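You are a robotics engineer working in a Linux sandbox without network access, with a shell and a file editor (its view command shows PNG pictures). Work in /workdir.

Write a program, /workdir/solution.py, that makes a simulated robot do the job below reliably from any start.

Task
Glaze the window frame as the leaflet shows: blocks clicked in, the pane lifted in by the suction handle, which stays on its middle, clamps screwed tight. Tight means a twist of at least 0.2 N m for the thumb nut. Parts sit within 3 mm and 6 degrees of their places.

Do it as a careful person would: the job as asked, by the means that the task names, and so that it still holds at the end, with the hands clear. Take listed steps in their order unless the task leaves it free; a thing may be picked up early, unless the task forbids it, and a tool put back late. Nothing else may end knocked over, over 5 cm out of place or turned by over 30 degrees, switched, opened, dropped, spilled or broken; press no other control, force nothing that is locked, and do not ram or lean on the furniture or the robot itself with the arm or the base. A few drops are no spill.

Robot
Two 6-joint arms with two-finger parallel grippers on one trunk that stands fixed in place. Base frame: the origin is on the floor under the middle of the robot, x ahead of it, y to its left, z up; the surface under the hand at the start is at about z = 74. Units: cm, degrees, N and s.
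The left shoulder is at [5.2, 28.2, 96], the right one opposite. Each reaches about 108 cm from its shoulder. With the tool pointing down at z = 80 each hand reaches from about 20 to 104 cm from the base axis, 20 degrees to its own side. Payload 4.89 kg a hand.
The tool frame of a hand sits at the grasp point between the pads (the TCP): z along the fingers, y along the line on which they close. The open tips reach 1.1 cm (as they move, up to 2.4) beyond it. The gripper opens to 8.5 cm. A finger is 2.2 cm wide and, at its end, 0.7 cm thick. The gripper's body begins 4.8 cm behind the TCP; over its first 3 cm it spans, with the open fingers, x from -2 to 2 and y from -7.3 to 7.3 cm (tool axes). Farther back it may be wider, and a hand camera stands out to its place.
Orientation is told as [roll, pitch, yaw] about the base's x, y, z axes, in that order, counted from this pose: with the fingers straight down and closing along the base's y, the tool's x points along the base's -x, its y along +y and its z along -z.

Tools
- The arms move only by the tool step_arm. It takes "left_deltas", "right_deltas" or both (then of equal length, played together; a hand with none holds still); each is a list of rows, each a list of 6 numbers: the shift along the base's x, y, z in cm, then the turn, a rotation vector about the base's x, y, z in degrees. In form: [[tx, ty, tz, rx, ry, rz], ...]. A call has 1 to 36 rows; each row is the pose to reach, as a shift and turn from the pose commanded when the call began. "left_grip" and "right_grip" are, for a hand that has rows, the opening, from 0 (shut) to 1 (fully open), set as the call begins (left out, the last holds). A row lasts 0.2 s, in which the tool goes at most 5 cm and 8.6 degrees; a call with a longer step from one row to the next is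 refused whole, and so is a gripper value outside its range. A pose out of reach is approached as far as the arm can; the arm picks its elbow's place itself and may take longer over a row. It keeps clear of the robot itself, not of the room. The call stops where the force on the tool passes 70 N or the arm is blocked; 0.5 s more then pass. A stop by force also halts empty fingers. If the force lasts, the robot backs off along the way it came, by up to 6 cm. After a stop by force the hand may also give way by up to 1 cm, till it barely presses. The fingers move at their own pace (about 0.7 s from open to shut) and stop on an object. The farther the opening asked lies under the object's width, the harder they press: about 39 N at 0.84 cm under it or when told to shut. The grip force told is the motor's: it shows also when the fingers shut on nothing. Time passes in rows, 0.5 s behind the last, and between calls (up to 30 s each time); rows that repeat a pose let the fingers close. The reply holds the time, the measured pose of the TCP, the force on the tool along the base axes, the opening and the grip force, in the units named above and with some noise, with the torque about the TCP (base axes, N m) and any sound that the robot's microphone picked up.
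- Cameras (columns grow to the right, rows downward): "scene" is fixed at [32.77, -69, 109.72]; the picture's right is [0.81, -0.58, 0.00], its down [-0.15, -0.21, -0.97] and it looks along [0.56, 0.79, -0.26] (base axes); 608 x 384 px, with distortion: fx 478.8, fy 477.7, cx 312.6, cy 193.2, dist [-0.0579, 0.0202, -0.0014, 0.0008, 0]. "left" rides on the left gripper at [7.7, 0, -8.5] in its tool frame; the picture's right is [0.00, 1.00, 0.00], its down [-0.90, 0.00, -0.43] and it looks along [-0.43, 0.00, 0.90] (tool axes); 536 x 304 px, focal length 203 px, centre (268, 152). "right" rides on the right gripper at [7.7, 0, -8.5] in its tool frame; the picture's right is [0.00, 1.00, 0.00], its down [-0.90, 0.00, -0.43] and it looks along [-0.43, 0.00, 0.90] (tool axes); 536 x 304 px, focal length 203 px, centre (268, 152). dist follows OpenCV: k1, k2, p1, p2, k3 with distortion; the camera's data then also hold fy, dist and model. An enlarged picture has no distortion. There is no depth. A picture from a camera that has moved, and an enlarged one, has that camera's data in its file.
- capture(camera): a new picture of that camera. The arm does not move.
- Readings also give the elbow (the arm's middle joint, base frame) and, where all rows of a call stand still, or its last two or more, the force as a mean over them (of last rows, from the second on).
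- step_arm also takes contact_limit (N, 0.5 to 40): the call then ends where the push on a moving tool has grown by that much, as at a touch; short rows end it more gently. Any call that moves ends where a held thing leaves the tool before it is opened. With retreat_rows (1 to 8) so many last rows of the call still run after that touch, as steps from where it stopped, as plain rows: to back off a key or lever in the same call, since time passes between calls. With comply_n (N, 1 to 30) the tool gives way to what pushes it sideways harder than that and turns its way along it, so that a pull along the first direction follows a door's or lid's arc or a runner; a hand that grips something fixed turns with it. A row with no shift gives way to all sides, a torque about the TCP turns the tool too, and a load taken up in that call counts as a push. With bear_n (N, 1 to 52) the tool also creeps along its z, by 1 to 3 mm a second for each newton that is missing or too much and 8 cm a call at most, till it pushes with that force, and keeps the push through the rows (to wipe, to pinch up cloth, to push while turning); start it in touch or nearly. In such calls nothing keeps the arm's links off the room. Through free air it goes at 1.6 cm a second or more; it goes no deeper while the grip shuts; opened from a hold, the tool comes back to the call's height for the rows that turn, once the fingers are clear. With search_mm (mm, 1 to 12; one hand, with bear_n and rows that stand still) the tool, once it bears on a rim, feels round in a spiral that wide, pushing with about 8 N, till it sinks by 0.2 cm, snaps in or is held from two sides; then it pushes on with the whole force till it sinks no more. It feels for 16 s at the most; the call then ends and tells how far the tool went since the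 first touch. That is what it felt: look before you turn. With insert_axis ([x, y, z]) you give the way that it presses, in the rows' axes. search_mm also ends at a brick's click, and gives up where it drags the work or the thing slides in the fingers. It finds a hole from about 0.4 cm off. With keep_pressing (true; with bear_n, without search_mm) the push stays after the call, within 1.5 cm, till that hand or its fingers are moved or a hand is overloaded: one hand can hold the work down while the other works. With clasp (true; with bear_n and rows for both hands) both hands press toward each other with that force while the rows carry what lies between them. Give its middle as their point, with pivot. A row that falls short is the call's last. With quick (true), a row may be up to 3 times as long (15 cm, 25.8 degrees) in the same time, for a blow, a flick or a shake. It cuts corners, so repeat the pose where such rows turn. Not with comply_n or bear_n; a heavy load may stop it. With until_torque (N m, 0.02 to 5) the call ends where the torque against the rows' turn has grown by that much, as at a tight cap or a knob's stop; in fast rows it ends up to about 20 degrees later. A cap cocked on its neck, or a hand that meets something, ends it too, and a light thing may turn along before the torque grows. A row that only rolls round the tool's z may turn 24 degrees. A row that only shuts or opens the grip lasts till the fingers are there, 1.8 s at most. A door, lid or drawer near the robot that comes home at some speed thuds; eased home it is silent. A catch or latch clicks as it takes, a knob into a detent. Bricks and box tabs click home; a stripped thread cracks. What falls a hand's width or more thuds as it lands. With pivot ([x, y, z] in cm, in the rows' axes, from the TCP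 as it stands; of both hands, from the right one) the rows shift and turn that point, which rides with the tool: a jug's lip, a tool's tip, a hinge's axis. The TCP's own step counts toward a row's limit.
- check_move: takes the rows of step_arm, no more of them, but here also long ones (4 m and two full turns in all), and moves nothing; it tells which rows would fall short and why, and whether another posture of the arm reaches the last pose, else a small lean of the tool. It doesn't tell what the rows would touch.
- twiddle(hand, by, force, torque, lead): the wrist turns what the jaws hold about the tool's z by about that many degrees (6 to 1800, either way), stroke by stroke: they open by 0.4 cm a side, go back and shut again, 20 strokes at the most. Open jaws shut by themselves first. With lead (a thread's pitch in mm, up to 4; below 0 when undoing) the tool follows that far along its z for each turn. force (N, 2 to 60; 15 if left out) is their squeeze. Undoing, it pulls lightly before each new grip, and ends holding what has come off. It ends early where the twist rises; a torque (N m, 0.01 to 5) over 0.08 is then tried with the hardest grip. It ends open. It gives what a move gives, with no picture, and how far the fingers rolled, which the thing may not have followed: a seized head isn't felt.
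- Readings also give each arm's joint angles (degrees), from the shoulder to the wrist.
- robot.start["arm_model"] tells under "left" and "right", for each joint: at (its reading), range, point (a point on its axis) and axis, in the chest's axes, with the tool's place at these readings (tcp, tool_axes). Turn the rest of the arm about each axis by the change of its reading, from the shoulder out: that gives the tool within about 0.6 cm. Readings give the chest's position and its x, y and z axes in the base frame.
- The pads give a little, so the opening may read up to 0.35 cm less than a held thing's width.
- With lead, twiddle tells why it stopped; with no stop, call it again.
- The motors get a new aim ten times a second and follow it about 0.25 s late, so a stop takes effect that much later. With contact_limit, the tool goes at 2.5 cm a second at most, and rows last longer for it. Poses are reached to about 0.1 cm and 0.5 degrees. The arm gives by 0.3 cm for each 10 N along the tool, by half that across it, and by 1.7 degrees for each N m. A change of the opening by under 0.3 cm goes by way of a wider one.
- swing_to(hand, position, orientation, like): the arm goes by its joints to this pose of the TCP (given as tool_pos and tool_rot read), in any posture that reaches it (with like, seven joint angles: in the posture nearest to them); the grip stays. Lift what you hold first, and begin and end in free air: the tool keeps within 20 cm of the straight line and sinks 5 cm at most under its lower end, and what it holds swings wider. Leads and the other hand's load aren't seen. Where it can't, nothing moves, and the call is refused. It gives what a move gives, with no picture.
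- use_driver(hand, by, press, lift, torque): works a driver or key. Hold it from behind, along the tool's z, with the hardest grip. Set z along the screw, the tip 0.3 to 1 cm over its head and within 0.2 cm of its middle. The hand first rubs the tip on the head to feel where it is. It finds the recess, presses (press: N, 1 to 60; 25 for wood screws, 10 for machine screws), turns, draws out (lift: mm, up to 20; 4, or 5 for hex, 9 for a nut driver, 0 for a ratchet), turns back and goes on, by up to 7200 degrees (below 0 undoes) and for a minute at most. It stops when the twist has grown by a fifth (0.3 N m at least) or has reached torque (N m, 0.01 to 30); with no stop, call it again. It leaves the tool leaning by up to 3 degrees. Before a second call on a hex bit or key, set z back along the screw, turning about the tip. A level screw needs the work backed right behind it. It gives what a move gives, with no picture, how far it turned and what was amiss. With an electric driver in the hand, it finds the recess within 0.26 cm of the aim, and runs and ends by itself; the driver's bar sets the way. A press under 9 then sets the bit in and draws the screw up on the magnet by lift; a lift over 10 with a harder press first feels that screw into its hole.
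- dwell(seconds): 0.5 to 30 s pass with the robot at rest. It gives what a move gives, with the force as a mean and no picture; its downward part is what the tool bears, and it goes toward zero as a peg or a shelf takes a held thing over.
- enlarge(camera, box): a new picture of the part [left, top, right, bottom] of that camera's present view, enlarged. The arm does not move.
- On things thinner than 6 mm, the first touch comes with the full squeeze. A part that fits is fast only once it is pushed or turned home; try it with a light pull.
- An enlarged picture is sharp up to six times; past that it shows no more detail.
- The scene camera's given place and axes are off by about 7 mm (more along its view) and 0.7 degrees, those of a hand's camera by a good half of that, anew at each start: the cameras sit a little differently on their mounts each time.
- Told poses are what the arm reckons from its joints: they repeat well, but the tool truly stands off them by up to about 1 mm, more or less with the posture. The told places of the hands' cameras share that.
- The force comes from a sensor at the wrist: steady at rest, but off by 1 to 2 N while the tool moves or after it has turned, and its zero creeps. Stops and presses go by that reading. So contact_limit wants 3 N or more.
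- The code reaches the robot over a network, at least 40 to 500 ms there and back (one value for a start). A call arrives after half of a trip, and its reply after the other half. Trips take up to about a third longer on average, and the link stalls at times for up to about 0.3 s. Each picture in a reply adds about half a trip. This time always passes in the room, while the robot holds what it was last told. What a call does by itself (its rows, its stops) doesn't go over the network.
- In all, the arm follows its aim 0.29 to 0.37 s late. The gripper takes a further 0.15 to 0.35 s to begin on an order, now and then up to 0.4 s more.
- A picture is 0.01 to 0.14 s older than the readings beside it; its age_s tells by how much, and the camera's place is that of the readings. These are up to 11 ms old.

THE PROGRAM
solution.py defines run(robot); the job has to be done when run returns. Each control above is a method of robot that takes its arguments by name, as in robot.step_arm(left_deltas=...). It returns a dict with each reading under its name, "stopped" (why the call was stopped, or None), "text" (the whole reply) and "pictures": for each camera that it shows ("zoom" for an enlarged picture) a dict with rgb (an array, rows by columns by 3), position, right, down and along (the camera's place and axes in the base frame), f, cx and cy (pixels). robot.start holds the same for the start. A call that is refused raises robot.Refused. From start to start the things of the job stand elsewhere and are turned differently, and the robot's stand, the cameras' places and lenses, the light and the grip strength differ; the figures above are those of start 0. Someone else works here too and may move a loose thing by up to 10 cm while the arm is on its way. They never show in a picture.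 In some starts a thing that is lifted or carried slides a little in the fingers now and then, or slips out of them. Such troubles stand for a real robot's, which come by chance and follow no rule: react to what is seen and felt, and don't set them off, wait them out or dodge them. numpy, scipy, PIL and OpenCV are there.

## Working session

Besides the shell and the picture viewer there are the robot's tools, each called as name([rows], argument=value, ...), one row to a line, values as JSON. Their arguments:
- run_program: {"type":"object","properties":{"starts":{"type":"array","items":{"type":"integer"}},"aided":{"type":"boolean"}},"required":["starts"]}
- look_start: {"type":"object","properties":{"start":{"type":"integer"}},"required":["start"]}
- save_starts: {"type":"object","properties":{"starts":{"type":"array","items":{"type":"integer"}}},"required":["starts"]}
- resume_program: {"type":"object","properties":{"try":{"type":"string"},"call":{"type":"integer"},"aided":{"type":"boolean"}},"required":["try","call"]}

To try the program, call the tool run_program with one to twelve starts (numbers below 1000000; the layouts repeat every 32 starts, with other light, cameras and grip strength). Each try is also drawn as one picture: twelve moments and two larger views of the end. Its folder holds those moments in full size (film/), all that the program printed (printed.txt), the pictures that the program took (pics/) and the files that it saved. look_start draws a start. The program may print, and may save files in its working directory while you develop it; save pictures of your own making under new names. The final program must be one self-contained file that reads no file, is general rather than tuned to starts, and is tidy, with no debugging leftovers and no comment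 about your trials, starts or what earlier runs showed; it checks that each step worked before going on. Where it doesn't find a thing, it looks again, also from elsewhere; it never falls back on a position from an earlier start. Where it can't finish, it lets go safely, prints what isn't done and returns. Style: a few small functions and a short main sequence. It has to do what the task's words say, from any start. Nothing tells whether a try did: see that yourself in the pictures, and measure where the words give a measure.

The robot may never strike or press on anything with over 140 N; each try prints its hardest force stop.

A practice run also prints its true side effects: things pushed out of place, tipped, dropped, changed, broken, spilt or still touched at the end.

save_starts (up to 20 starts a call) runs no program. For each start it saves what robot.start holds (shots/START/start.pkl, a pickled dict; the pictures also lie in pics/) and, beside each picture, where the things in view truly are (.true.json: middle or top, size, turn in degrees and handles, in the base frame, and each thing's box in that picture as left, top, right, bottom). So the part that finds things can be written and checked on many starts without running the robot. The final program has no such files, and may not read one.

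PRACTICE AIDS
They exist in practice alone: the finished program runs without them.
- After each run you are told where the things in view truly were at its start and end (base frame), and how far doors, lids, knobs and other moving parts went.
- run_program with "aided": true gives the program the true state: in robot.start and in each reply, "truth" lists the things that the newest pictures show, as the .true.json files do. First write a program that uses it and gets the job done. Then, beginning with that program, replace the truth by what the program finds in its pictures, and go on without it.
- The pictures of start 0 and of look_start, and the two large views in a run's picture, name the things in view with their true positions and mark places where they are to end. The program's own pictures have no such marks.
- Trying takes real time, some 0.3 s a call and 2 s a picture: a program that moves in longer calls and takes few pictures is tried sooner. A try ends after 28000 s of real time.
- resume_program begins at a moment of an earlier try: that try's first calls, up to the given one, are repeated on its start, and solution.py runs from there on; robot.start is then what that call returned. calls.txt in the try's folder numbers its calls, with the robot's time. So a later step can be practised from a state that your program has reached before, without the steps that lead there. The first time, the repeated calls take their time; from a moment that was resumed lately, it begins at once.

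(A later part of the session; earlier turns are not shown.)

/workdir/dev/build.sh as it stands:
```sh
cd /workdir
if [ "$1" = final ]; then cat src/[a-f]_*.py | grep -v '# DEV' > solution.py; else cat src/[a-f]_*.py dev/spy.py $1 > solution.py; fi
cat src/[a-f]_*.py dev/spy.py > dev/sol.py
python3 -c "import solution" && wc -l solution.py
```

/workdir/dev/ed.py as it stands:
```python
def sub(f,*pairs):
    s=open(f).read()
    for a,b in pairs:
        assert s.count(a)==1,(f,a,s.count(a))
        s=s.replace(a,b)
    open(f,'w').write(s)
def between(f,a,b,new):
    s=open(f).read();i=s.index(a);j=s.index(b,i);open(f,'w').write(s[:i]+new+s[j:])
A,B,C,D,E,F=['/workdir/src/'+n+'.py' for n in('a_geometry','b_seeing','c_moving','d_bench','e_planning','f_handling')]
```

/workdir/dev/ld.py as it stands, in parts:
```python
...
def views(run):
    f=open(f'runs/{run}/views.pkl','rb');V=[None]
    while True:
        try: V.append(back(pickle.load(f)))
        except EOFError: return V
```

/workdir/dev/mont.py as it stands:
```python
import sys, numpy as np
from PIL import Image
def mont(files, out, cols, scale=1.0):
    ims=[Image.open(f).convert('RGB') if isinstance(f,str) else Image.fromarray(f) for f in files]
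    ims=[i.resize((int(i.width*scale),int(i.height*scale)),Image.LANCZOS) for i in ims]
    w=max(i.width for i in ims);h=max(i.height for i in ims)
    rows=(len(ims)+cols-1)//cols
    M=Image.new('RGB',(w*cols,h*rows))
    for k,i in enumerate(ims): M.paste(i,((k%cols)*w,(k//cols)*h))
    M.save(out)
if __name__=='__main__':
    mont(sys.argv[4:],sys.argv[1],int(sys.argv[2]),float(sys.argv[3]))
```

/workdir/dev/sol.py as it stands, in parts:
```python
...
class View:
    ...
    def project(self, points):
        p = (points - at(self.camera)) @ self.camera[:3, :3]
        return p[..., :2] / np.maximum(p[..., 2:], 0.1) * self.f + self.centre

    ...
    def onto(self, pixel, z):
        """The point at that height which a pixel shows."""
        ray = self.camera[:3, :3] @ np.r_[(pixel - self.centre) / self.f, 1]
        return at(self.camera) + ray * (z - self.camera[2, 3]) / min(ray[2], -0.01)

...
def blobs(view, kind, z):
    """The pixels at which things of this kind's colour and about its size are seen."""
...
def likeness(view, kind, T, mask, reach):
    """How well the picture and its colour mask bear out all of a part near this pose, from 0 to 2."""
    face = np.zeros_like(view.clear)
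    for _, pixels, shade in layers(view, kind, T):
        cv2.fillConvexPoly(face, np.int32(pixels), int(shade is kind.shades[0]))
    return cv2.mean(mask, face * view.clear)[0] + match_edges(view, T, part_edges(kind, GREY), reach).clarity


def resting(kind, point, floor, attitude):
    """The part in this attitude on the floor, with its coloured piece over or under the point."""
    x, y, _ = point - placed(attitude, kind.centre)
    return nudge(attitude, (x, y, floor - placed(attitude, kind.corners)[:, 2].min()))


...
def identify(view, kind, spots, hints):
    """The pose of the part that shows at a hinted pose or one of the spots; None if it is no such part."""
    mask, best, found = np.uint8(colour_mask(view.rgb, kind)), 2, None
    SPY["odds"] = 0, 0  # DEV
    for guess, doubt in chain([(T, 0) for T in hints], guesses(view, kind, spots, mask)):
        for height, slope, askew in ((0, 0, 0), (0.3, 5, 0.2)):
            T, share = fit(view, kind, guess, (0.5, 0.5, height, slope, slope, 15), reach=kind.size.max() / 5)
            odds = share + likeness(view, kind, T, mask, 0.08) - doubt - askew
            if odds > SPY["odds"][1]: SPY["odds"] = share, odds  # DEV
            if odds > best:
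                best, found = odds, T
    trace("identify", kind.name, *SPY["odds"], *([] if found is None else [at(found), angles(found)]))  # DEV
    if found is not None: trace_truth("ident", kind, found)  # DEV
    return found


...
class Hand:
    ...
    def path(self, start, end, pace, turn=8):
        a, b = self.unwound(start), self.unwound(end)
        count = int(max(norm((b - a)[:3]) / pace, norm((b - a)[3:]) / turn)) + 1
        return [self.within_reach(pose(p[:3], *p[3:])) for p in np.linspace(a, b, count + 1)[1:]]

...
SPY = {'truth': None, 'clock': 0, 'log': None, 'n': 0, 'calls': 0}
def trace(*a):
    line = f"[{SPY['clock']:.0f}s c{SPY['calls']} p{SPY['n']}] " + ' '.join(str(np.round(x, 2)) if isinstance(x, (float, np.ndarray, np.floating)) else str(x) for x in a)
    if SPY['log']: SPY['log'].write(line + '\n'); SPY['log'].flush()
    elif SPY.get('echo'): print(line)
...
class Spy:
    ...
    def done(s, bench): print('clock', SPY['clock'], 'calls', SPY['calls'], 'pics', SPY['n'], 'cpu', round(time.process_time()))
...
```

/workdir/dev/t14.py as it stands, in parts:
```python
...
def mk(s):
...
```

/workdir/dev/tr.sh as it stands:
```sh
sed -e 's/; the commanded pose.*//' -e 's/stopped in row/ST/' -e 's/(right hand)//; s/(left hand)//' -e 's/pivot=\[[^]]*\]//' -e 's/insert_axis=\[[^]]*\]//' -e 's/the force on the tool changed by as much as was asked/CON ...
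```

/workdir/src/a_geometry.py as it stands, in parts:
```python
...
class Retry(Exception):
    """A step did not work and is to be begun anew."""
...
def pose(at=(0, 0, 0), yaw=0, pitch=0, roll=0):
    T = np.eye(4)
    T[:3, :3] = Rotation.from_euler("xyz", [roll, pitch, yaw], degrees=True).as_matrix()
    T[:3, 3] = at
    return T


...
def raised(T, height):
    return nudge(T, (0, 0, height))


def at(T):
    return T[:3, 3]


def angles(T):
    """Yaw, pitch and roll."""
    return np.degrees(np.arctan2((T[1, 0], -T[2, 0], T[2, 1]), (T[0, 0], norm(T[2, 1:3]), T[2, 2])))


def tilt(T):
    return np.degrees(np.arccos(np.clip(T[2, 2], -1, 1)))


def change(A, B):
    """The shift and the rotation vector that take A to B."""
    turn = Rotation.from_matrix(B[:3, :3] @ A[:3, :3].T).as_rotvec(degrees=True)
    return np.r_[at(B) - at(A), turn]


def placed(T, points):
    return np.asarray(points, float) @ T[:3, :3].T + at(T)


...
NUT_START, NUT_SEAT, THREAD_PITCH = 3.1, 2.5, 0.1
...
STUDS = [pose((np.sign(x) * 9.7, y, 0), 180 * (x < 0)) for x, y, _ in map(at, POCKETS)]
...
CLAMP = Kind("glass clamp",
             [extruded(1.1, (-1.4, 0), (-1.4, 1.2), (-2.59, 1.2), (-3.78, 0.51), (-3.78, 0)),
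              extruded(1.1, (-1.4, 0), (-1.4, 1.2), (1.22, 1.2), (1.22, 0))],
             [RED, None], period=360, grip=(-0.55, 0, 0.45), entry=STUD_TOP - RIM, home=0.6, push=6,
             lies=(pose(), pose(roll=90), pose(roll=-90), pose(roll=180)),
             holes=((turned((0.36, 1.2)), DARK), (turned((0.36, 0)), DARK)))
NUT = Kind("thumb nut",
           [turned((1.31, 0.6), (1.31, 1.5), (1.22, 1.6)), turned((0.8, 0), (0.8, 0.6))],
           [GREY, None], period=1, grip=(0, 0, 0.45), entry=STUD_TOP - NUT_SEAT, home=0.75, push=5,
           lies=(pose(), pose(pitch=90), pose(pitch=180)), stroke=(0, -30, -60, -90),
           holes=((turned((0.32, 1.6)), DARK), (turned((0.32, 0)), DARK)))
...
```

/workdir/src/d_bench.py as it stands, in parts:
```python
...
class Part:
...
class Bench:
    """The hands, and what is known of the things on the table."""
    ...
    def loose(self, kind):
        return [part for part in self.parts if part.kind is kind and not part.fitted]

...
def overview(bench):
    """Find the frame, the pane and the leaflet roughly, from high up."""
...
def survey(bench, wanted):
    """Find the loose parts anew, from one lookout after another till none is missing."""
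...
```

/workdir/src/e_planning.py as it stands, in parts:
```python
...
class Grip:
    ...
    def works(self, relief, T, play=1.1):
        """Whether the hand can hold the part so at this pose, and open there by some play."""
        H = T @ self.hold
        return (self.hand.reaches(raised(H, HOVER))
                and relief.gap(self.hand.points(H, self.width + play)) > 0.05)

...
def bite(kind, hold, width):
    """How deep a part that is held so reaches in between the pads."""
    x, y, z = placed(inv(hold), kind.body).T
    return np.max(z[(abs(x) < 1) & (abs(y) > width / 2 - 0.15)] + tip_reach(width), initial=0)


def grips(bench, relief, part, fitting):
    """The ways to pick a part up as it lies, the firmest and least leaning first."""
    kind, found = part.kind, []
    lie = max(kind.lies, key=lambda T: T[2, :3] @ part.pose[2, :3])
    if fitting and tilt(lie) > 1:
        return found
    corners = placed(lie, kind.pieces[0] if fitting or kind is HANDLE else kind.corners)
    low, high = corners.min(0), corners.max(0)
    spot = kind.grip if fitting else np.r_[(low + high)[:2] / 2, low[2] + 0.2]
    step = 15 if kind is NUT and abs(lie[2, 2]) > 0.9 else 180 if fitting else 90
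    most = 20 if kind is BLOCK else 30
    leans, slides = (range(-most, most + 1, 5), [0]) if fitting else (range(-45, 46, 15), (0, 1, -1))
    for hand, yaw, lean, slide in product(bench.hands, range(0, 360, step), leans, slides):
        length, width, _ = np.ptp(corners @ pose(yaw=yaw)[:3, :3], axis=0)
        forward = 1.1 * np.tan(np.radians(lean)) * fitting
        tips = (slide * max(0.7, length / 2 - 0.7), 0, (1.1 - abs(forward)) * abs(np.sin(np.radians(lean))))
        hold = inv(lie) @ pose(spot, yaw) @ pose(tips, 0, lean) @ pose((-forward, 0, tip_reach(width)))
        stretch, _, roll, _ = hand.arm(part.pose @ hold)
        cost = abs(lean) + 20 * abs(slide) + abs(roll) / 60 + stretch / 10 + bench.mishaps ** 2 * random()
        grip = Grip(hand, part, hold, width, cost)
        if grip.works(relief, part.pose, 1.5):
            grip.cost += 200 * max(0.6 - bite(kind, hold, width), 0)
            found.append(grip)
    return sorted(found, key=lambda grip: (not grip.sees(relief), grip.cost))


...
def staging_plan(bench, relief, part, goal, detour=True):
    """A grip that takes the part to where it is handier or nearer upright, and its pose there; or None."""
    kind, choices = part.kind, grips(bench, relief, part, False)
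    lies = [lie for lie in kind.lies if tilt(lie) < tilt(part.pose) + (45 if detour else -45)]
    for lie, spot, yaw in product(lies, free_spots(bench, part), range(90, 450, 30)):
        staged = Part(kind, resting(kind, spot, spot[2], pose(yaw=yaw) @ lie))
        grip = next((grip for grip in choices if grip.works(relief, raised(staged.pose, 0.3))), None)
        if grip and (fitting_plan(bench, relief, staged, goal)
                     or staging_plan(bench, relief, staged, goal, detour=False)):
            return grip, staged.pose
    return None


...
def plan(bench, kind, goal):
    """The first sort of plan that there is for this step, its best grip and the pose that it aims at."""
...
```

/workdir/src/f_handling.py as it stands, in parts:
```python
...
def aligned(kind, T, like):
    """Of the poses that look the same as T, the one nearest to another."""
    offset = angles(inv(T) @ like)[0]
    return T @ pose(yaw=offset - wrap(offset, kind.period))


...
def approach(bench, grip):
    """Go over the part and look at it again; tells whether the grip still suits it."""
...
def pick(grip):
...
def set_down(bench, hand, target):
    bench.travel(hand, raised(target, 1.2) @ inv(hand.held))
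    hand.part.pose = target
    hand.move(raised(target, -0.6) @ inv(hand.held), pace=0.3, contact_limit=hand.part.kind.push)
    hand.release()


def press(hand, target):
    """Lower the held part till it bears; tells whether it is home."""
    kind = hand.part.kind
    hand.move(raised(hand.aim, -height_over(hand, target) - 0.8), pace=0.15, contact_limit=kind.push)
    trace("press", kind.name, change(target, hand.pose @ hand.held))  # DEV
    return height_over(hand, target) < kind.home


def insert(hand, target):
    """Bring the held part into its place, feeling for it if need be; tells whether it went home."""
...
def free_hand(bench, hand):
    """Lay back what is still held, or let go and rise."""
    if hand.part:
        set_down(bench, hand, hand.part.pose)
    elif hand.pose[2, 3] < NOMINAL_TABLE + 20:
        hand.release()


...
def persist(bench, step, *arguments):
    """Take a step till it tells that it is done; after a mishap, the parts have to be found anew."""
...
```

```bash
cd /workdir && python - <<'E'
import sys; sys.path.insert(0,'dev')
from ed import *
sub(A,("lies=(pose(), pose(pitch=90), pose(pitch=180)), stroke","lies=(pose(), pose(pitch=45), pose(pitch=90), pose(pitch=180)), stroke"))
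sub(B,('''            odds = share + likeness(view, kind, T, mask, 0.08) - doubt - askew
''','''            sunk = max(guess[2, 3] - T[2, 3] - 0.2, 0)
            odds = share + likeness(view, kind, T, mask, 0.08) - doubt - askew - sunk
'''))
sub(E,('''    step = 15 if kind is NUT and abs(lie[2, 2]) > 0.9 else 180 if fitting else 90
''','''    step = 15 if kind is NUT and abs(lie[2, 2]) > 0.9 else 180 if fitting or 30 < tilt(lie) < 60 else 90
'''),("(45 if detour else -45)","(30 if detour else -30)"))
sub(F,('''    """Of the poses that look the same as T, the one nearest to another."""
    offset = angles(inv(T) @ like)[0]
''','''    """Of the poses that look and lie the same as T, the one nearest to another."""
    offset = angles(inv(T) @ like)[0] if abs(T[2, 2]) > 0.9 else 0
'''),
('''    trace("press", kind.name, change(target, hand.pose @ hand.held))  # DEV
''','''    trace("press", kind.name, change(target, hand.pose @ hand.held))  # DEV
    if abs(hand.width - np.ptp(kind.pieces[0][:, 1])) > 0.35:
        raise Retry(f"the {kind.name} has tipped in the fingers")
'''))
E
sh dev/build.sh; cat > dev/t44.py <<'E'
from t14 import *
import types
def ident(run,i,kind,pt,floor):
    v=views(run)[i]
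    px=min(chain(blobs(v,kind,floor+1)),key=lambda p:norm(p-v.project(np.array(pt))))
    p=v.onto(px,floor+kind.centre[2])
    T=identify(v,kind,[(p,floor,0)],[]); print(run,i,SPY['odds'],None if T is None else (placed(T,kind.middle)-pt,tilt(T),angles(T)))
    return T
for i in (84,): T=ident('036_start314',i,NUT,(77.8,-29.6,75.1),73.9)
for i in (20,60,67): ident('036_start310',i,CLAMP,(89.8,-37.2,74.6),73.91)
b=mk(6)
for yaw in range(0,360,30):
    p=Part(NUT,resting(NUT,np.array([77.8,-32,74]),74,pose(yaw=yaw)@NUT.lies[1])); b.parts=[p]; t=time.time()
    try:
        pl,g,T=plan(b,NUT,b.frame@raised(STUDS[3],NUT_SEAT)); print(yaw,pl.__name__,angles(p.pose@g.hold),angles(T@g.hold),tilt(T),round(bite(NUT,g.hold,g.width),2),round(g.width,1),round(time.time()-t,1))
    except Retry as e: print(yaw,e)
E
python dev/t44.py; grep "ident thumb nut.* 4[0-9] \[" runs/0[23]*/trace.txt | cut -c1-150
```

```text
1273 solution.py
036_start314 84 (1.0, 2.888177903587606) (array([ 0.003,  0.21 , -0.069]), 45.00000000000001, array([-58.089,  45.   ,   0.   ]))
036_start310 20 (0.8695652173913043, 2.512965459456892) (array([-0.064,  0.065, -0.09 ]), 8.537736462515939e-07, array([-86.72,  -0.  ,   0.  ]))
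036_start310 60 (0.8695652173913043, 2.530046946054632) (array([-0.063,  0.082, -0.09 ]), 8.537736462515939e-07, array([-86.728,  -0.   ,   0.   ]))
036_start310 67 (1.0, 2.817721779833903) (array([ 0.015,  0.002, -0.09 ]), 8.537736462515939e-07, array([-86.43,  -0.  ,   0.  ]))
0 staging_plan [ 0. 15.  0.] [ 90. -30.   0.] 0.0 1.47 2.6 0.3
30 staging_plan [30. 15.  0.] [ 90. -30.   0.] 0.0 1.47 2.6 0.3
60 staging_plan [60. 15.  0.] [ 90. -30.   0.] 0.0 1.47 2.6 0.5
90 staging_plan [90. 15.  0.] [ 90. -30.   0.] 0.0 1.47 2.6 0.5
120 staging_plan [-60. -15.  -0.] [-90.  30.  -0.] 0.0 1.47 2.6 0.5
150 staging_plan [-30. -15.  -0.] [-90.  30.  -0.] 0.0 1.47 2.6 0.5
180 staging_plan [ -0. -15.  -0.] [-90.  30.  -0.] 0.0 1.47 2.6 0.5
210 staging_plan [ 30. -15.  -0.] [-90.  30.  -0.] 0.0 1.47 2.6 0.5
240 staging_plan [ 60. -15.  -0.] [-90.  30.  -0.] 0.0 1.47 2.6 0.3
270 staging_plan [-90.  15.   0.] [ 90. -30.   0.] 0.0 1.47 2.6 0.4
300 staging_plan [-60.  15.   0.] [ 90. -30.   0.] 0.0 1.47 2.6 0.3
330 staging_plan [-30.  15.   0.] [ 90. -30.   0.] 0.0 1.47 2.6 0.4
runs/036_start314/trace.txt:[662s c325 p78]   TRUTH ident thumb nut est-true [ 0.15  0.16 -0.4 ] dyaw -0.23 tilt est/true 0.0 44 [77.8, -29.6, 75.1]
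runs/036_start314/trace.txt:[896s c428 p84]   TRUTH ident thumb nut est-true [ 0.18  0.2  -0.4 ] dyaw -0.04 tilt est/true 0.0 44 [77.8, -29.6, 75.1]
```

```bash
cd /workdir && cat > dev/t45.py <<'E'
from ld import *
import re
from multiprocessing import Pool
def one(run):
    out=[]; V=views(run)
    for l in open(f'runs/{run}/trace.txt'):
        m=re.match(r'\[\d+s c\d+ p(\d+)\] +TRUTH ident thumb nut est-true \[(.*?)\].*true (\S+) (\S+) (\[.*\])',l)
        if not m: continue
        v=V[int(m[1])]; c=np.array(json.loads(m[5])); e=c+np.array(m[2].split(),float)
        if float(m[4])>3 or norm(e-c)>2.5 or abs(c[2]-74.8)>.15: continue
        floor=e[2]-.8
        T=identify(v,NUT,[(e+(0,0,.3),floor,0)],[])
        out.append((run,int(m[1]),None if T is None else round(tilt(T)),np.round(SPY['odds'],2),round(norm(at(v.camera)-c))))
    return out
runs=sorted(p.split('/')[1] for p in glob.glob('runs/03[0-9]_*/views.pkl'))
with Pool(2) as p: rows=sum(p.map(one,runs),[])
print(len(rows)); [print(r) for r in rows if r[2] is None or r[2]>10]
print(sorted(r[3][0] for r in rows if r[4]<22)[:12])
E
time OMP_NUM_THREADS=1 python dev/t45.py
```

```text
432
('036_start308', 54, 13, array([0.55, 2.06]), 39)
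[0.84, 0.85, 0.86, 0.87, 0.87, 0.88, 0.88, 0.88, 0.88, 0.89, 0.89, 0.89]
real	2m56.034s
user	4m59.763s
sys	0m4.419s
```

```bash
cd /workdir && cat > dev/x_tilt.py <<'E'
def run(robot):
    robot = Spy(robot); bench = Bench(robot); SPY['short'] = 1
    overview(bench)
    for hand in bench.hands: persist(bench, gauge, hand)
    survey(bench, NUT)
    for part in bench.loose(NUT):
        relief = bench.relief(0.2, [part]); yaws = list(range(0, 360, 30)); shuffle(yaws)
        ways = [(g, T) for T in [resting(NUT, part.middle, part.pose[2, 3], pose(yaw=y) @ NUT.lies[1]) for y in yaws[:4]]
                for g in grips(bench, relief, part, False) if g.works(relief, raised(T, 0.3)) and abs((T @ g.hold)[2, 1]) < 0.05]
        if not ways: continue
        g, T = ways[0]
        try:
            if approach(bench, g): pick(g); set_down(bench, g.hand, T)
        except Retry as e:
            trace('RETRY', e); free_hand(bench, g.hand)
    bench.stale = True; trace('NOW')
    try:
        for stud in STUDS: persist(bench, fit_part, NUT, raised(stud, NUT_SEAT))
    except Stuck as e: print(e)
    robot.done(bench)
E
sh dev/build.sh dev/x_tilt.py
```

```text
1293 solution.py
```

run_program(starts=[321,338,346], aided=true)

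```text
start 321: the program ran to its end; ended at 480 s after 223 calls; force stops 0; side effects: none; picture: runs/037_start321/film.png
truly, at the start (base frame, cm): black-edged pane middle [84.5, 31.3, 78.7], turned -90.0 degrees; suction handle middle [64.2, 28.1, 76.9], turned -115.0 degrees; glass clamp middle [92.2, -23.1, 74.6], turned -130.0 degrees; glass clamp middle [84.4, -28.9, 74.6], turned 65.0 degrees; glass clamp middle [83.9, -38.5, 74.6], turned 115.0 degrees; glass clamp middle [91.0, -45.3, 74.6], turned -22.0 degrees; setting block middle [71.6, -19.1, 74.8], turned 145.0 degrees; thumb nut middle [85.6, -20.5, 74.8], turned -93.0 degrees; setting block middle [62.7, -13.2, 74.8], turned -111.0 degrees; thumb nut middle [64.0, -24.4, 74.8], turned 17.0 degrees; setting block middle [75.8, -22.0, 74.8], turned -15.0 degrees; thumb nut middle [69.9, -52.5, 74.8], turned 45.0 degrees; setting block middle [69.8, -33.3, 74.8], turned -134.0 degrees; thumb nut middle [72.3, -38.6, 74.8], turned -120.0 degrees
truly, at the end (base frame, cm): black-edged pane middle [84.5, 31.3, 78.7], turned -90.0 degrees; suction handle middle [64.2, 28.1, 76.9], turned -115.0 degrees; glass clamp middle [92.2, -23.1, 74.6], turned -130.0 degrees; glass clamp middle [84.4, -28.9, 74.6], turned 65.0 degrees; glass clamp middle [83.9, -38.5, 74.6], turned 115.0 degrees; glass clamp middle [91.0, -45.3, 74.6], turned -22.0 degrees; setting block middle [71.6, -19.1, 74.8], turned 145.0 degrees; thumb nut middle [70.8, -5.0, 81.5], turned 136.0 degrees; setting block middle [62.7, -13.2, 74.8], turned -111.0 degrees; thumb nut middle [90.2, 5.6, 81.5], turned 51.0 degrees; setting block middle [75.8, -22.0, 74.8], turned -15.0 degrees; thumb nut middle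 [90.2, -3.0, 81.5], turned 162.0 degrees; setting block middle [69.8, -33.3, 74.8], turned -134.0 degrees; thumb nut middle [70.8, 5.6, 81.5], turned -28.0 degrees; leaflet middle [112.9, -3.6, 87.3], turned -75.0 degrees
clock 480.3 calls 223 pics 61 cpu 51

start 338: the program ran to its end; ended at 489 s after 234 calls; force stops 0; side effects: none; picture: runs/037_start338/film.png
truly, at the start (base frame, cm): black-edged pane middle [84.5, 36.3, 78.7], turned -90.0 degrees; suction handle middle [70.9, 34.6, 76.9], turned 99.0 degrees; glass clamp middle [89.6, -14.3, 74.6], turned 29.0 degrees; glass clamp middle [98.4, -13.8, 74.6], turned 159.0 degrees; glass clamp middle [90.2, -26.0, 74.6], turned -90.0 degrees; glass clamp middle [95.0, -35.4, 74.6], turned -1.0 degrees; setting block middle [83.1, -16.7, 74.8], turned -109.0 degrees; thumb nut middle [77.5, -43.1, 74.8], turned 72.0 degrees; setting block middle [73.1, -18.2, 74.8], turned -106.0 degrees; thumb nut middle [63.1, -0.7, 74.8], turned -38.0 degrees; setting block middle [72.0, -27.8, 74.8], turned -123.0 degrees; thumb nut middle [64.6, -22.2, 74.8], turned -34.0 degrees; setting block middle [79.3, -22.8, 74.8], turned -13.0 degrees; thumb nut middle [76.4, -35.0, 74.8], turned -161.0 degrees
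truly, at the end (base frame, cm): black-edged pane middle [84.5, 36.3, 78.7], turned -90.0 degrees; suction handle middle [70.9, 34.6, 76.9], turned 99.0 degrees; glass clamp middle [89.6, -14.3, 74.6], turned 29.0 degrees; glass clamp middle [98.4, -13.8, 74.6], turned 159.0 degrees; glass clamp middle [90.2, -26.0, 74.6], turned -90.0 degrees; glass clamp middle [95.0, -35.4, 74.6], turned -1.0 degrees; setting block middle [83.1, -16.7, 74.8], turned -109.0 degrees; thumb nut middle [90.2, 2.0, 81.6], turned 61.0 degrees; setting block middle [73.1, -18.2, 74.8], turned -106.0 degrees; thumb nut middle [70.8, 0.0, 81.5], turned 47.0 degrees; setting block middle [72.0, -27.8, 74.8], turned -123.0 degrees; thumb nut middle [70.8, 10.6, 81.5], turned -155.0 degrees; setting block middle [79.3, -22.8, 74.8], turned -13.0 degrees; thumb nut middle [90.2, 10.6, 81.5], turned -32.0 degrees; leaflet middle [110.8, 14.9, 87.3], turned -97.0 degrees
clock 488.9 calls 234 pics 63 cpu 56

start 346: the program ran to its end; ended at 511 s after 232 calls; force stops 0; side effects: none; picture: runs/037_start346/film.png
truly, at the start (base frame, cm): black-edged pane middle [89.5, 21.3, 78.7], turned -90.0 degrees; suction handle middle [72.7, 10.1, 76.6], turned -154.0 degrees; glass clamp middle [88.2, -32.4, 74.6], turned -77.0 degrees; glass clamp middle [97.0, -38.5, 74.6], turned -101.0 degrees; glass clamp middle [108.0, -44.1, 74.6], turned 124.0 degrees; glass clamp middle [100.0, -48.0, 74.6], turned 122.0 degrees; setting block middle [83.0, -32.5, 74.8], turned -96.0 degrees; thumb nut middle [71.4, -48.4, 74.8], turned 41.0 degrees; setting block middle [67.5, -28.6, 74.8], turned 20.0 degrees; thumb nut middle [73.7, -39.9, 74.8], turned -26.0 degrees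; setting block middle [76.3, -33.1, 74.8], turned -116.0 degrees; thumb nut middle [71.6, -32.9, 74.8], turned 75.0 degrees; setting block middle [84.3, -37.6, 74.8], turned -72.0 degrees; thumb nut middle [97.3, -30.7, 74.8], turned 137.0 degrees
truly, at the end (base frame, cm): black-edged pane middle [89.5, 21.3, 78.7], turned -90.0 degrees; suction handle middle [72.7, 10.1, 76.6], turned -154.0 degrees; glass clamp middle [88.2, -32.4, 74.6], turned -77.0 degrees; glass clamp middle [97.0, -38.5, 74.6], turned -101.0 degrees; glass clamp middle [108.0, -44.1, 74.6], turned 124.0 degrees; glass clamp middle [100.0, -48.0, 74.6], turned 122.0 degrees; setting block middle [83.0, -32.5, 74.8], turned -96.0 degrees; thumb nut middle [95.2, -4.4, 81.5], turned -110.0 degrees; setting block middle [67.5, -28.6, 74.8], turned 20.0 degrees; thumb nut middle [95.2, -13.0, 81.5], turned -69.0 degrees; setting block middle [76.3, -33.1, 74.8], turned -116.0 degrees; thumb nut middle [75.8, -4.4, 81.5], turned 9.0 degrees; setting block middle [84.3, -37.6, 74.8], turned -72.0 degrees; thumb nut middle [75.8, -15.0, 81.5], turned 25.0 degrees; leaflet middle [113.8, -17.4, 87.3], turned -98.0 degrees
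clock 510.8 calls 232 pics 63 cpu 52
```

```bash
cd /workdir && for s in 321 338 346; do echo == $s; sh dev/tr.sh 037_start$s | sed -n '/NOW/,$p' | grep "TRUTH ident thumb\|RETRY\|screwed\|TRUTH load" | sed 's/thumb nut est-true//; s/dyaw [^ ]* //' | cut -c1-110; done
```

```text
== 321
[176s c99 p41]   TRUTH ident  [-0.06 -0.01  0.01] tilt est/true 0.0 0 [65.2,-23.8,74.8]
[176s c100 p42]   TRUTH ident  [-0.02 -0.02  0.01] tilt est/true 0.0 0 [71.0,-51.9,74.8]
[176s c101 p43]   TRUTH ident  [-0.06  0.01  0.01] tilt est/true 0.0 0 [72.2,-37.2,74.8]
[176s c102 p44]   TRUTH ident  [-0.11 -0.04  0.04] tilt est/true 45.0 45 [85.4,-20.8,75.1]
[204s c111 p49]   TRUTH ident  [-0.08  0.04  0.01] tilt est/true 0.0 0 [65.2,-23.8,74.8]
[217s c116 p50]   TRUTH load  [-0.02 -0.03 -0.05] tilt est/true 0.41 0 [90.1,5.7,83.2]
[265s c136 p50] screwed 480.35 120 119.86 False
[276s c142 p52]   TRUTH ident  [-0.09 -0.08  0.01] tilt est/true 0.0 0 [71.0,-51.9,74.8]
[289s c147 p53]   TRUTH load  [-0.05 -0.02 -0.09] tilt est/true 0.62 1 [90.2,-3.0,83.2]
[337s c167 p53] screwed 448.21 112 111.9 False
[344s c172 p55]   TRUTH ident  [-0.08 -0.03  0.01] tilt est/true 0.0 0 [72.2,-37.2,74.8]
[357s c177 p56]   TRUTH load  [-0.07  0.02  0.05] tilt est/true 1.07 1 [70.8,5.6,83.2]
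[398s c189 p56] screwed 479.82 240 239.76 False
[405s c194 p58]   TRUTH ident  [-0.04 -0.11  0.04] tilt est/true 45.0 45 [85.4,-20.8,75.1]
[424s c203 p59]   TRUTH ident  [-0.06 -0.03  0.01] tilt est/true 0.0 0 [62.0,0.0,74.8]
[436s c208 p60]   TRUTH load  [-0.12 -0.    0.  ] tilt est/true 0.89 0 [70.8,-5.0,83.2]
[478s c220 p60] screwed 479.65 240 239.97 False
== 338
[163s c98 p40]   TRUTH ident  [-0.01 -0.11  0.05] tilt est/true 45.0 45 [62.9,-0.8,75.1]
[163s c99 p41]   TRUTH ident  [-0.06 -0.02  0.05] tilt est/true 45.0 45 [64.4,-22.0,75.1]
[163s c100 p42]   TRUTH ident  [-0.1  -0.04  0.02] tilt est/true 0.0 0 [75.1,-34.2,74.8]
[163s c101 p43]   TRUTH ident  [-0.12  0.06  0.02] tilt est/true 0.0 0 [76.6,-44.3,74.8]
[194s c112 p50]   TRUTH ident  [-0.03 -0.09  0.02] tilt est/true 0.0 0 [75.1,-34.2,74.8]
[205s c117 p51]   TRUTH load  [ 0.05 -0.04 -0.03] tilt est/true 0.62 0 [90.2,10.6,83.3]
[250s c133 p51] screwed 503.4 168 167.97 False
[261s c139 p53]   TRUTH ident  [-0.03 -0.02  0.02] tilt est/true 0.0 0 [76.6,-44.3,74.8]
[273s c144 p54]   TRUTH load  [ 0.02 -0.    0.02] tilt est/true 0.74 0 [90.2,2.0,83.2]
[323s c168 p54] screwed 441.19 88 88.16 False
[330s c173 p56]   TRUTH ident  [-0.1   0.02  0.05] tilt est/true 45.0 45 [64.4,-22.0,75.1]
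[354s c183 p57]   TRUTH ident  [-0.   -0.07  0.02] tilt est/true 0.0 0 [62.0,13.2,74.8]
[366s c188 p58]   TRUTH load  [-0.02  0.01 -0.07] tilt est/true 0.86 0 [70.8,10.6,83.2]
[406s c200 p58] screwed 479.9 240 240.15 False
[412s c205 p60]   TRUTH ident  [ 0.   -0.02  0.05] tilt est/true 45.0 45 [62.9,-0.8,75.1]
[434s c214 p61]   TRUTH ident  [-0.06 -0.06  0.02] tilt est/true 0.0 0 [62.0,5.1,74.8]
[446s c219 p62]   TRUTH load  [ 0.06 -0.07 -0.03] tilt est/true 0.39 1 [70.9,0.0,83.2]
[487s c231 p62] screwed 480.23 240 240.26 False
== 346
[180s c98 p41]   TRUTH ident  [-0.02  0.14 -0.03] tilt est/true 0.0 0 [69.9,-48.4,74.8]
[180s c99 p42]   TRUTH ident  [-0.01  0.17 -0.03] tilt est/true 0.0 0 [72.6,-34.0,74.8]
[180s c100 p43]   TRUTH ident  [ 0.    0.15 -0.03] tilt est/true 0.0 0 [73.2,-38.1,74.8]
[192s c105 p47]   TRUTH ident  [0.03 0.11 0.  ] tilt est/true 45.0 45 [97.2,-30.4,75.1]
[216s c113 p51]   TRUTH ident  [ 0.05  0.12 -0.03] tilt est/true 0.0 0 [69.9,-48.4,74.8]
[228s c118 p52]   TRUTH load  [0.13 0.09 0.03] tilt est/true 0.32 0 [95.1,-4.3,83.2]
[284s c142 p52] screwed 479.96 96 95.97 False
[293s c147 p54]   TRUTH ident  [ 0.01  0.13 -0.03] tilt est/true 0.0 0 [73.2,-38.1,74.8]
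[305s c152 p55]   TRUTH load  [ 0.03  0.1  -0.04] tilt est/true 0.37 1 [95.2,-13.0,83.2]
[362s c176 p55] screwed 442.28 112 112.04 False
[368s c181 p57]   TRUTH ident  [-0.06  0.14 -0.03] tilt est/true 0.0 0 [72.6,-34.0,74.8]
[382s c186 p58]   TRUTH load  [ 0.07  0.1  -0.16] tilt est/true 0.36 0 [75.6,-4.3,83.5]
[424s c198 p58] screwed 480.5 240 240.35 False
[431s c203 p60]   TRUTH ident  [0.01 0.19 0.  ] tilt est/true 45.0 45 [97.2,-30.4,75.1]
[453s c212 p61]   TRUTH ident  [ 0.04  0.03 -0.03] tilt est/true 0.0 0 [66.9,-9.9,74.8]
[466s c217 p62]   TRUTH load  [ 0.13  0.13 -0.  ] tilt est/true 1.43 0 [75.7,-15.0,83.2]
[508s c229 p62] screwed 480.41 240 240.06 False
```

```bash
cd /workdir && sh dev/build.sh
```

```text
1273 solution.py
```

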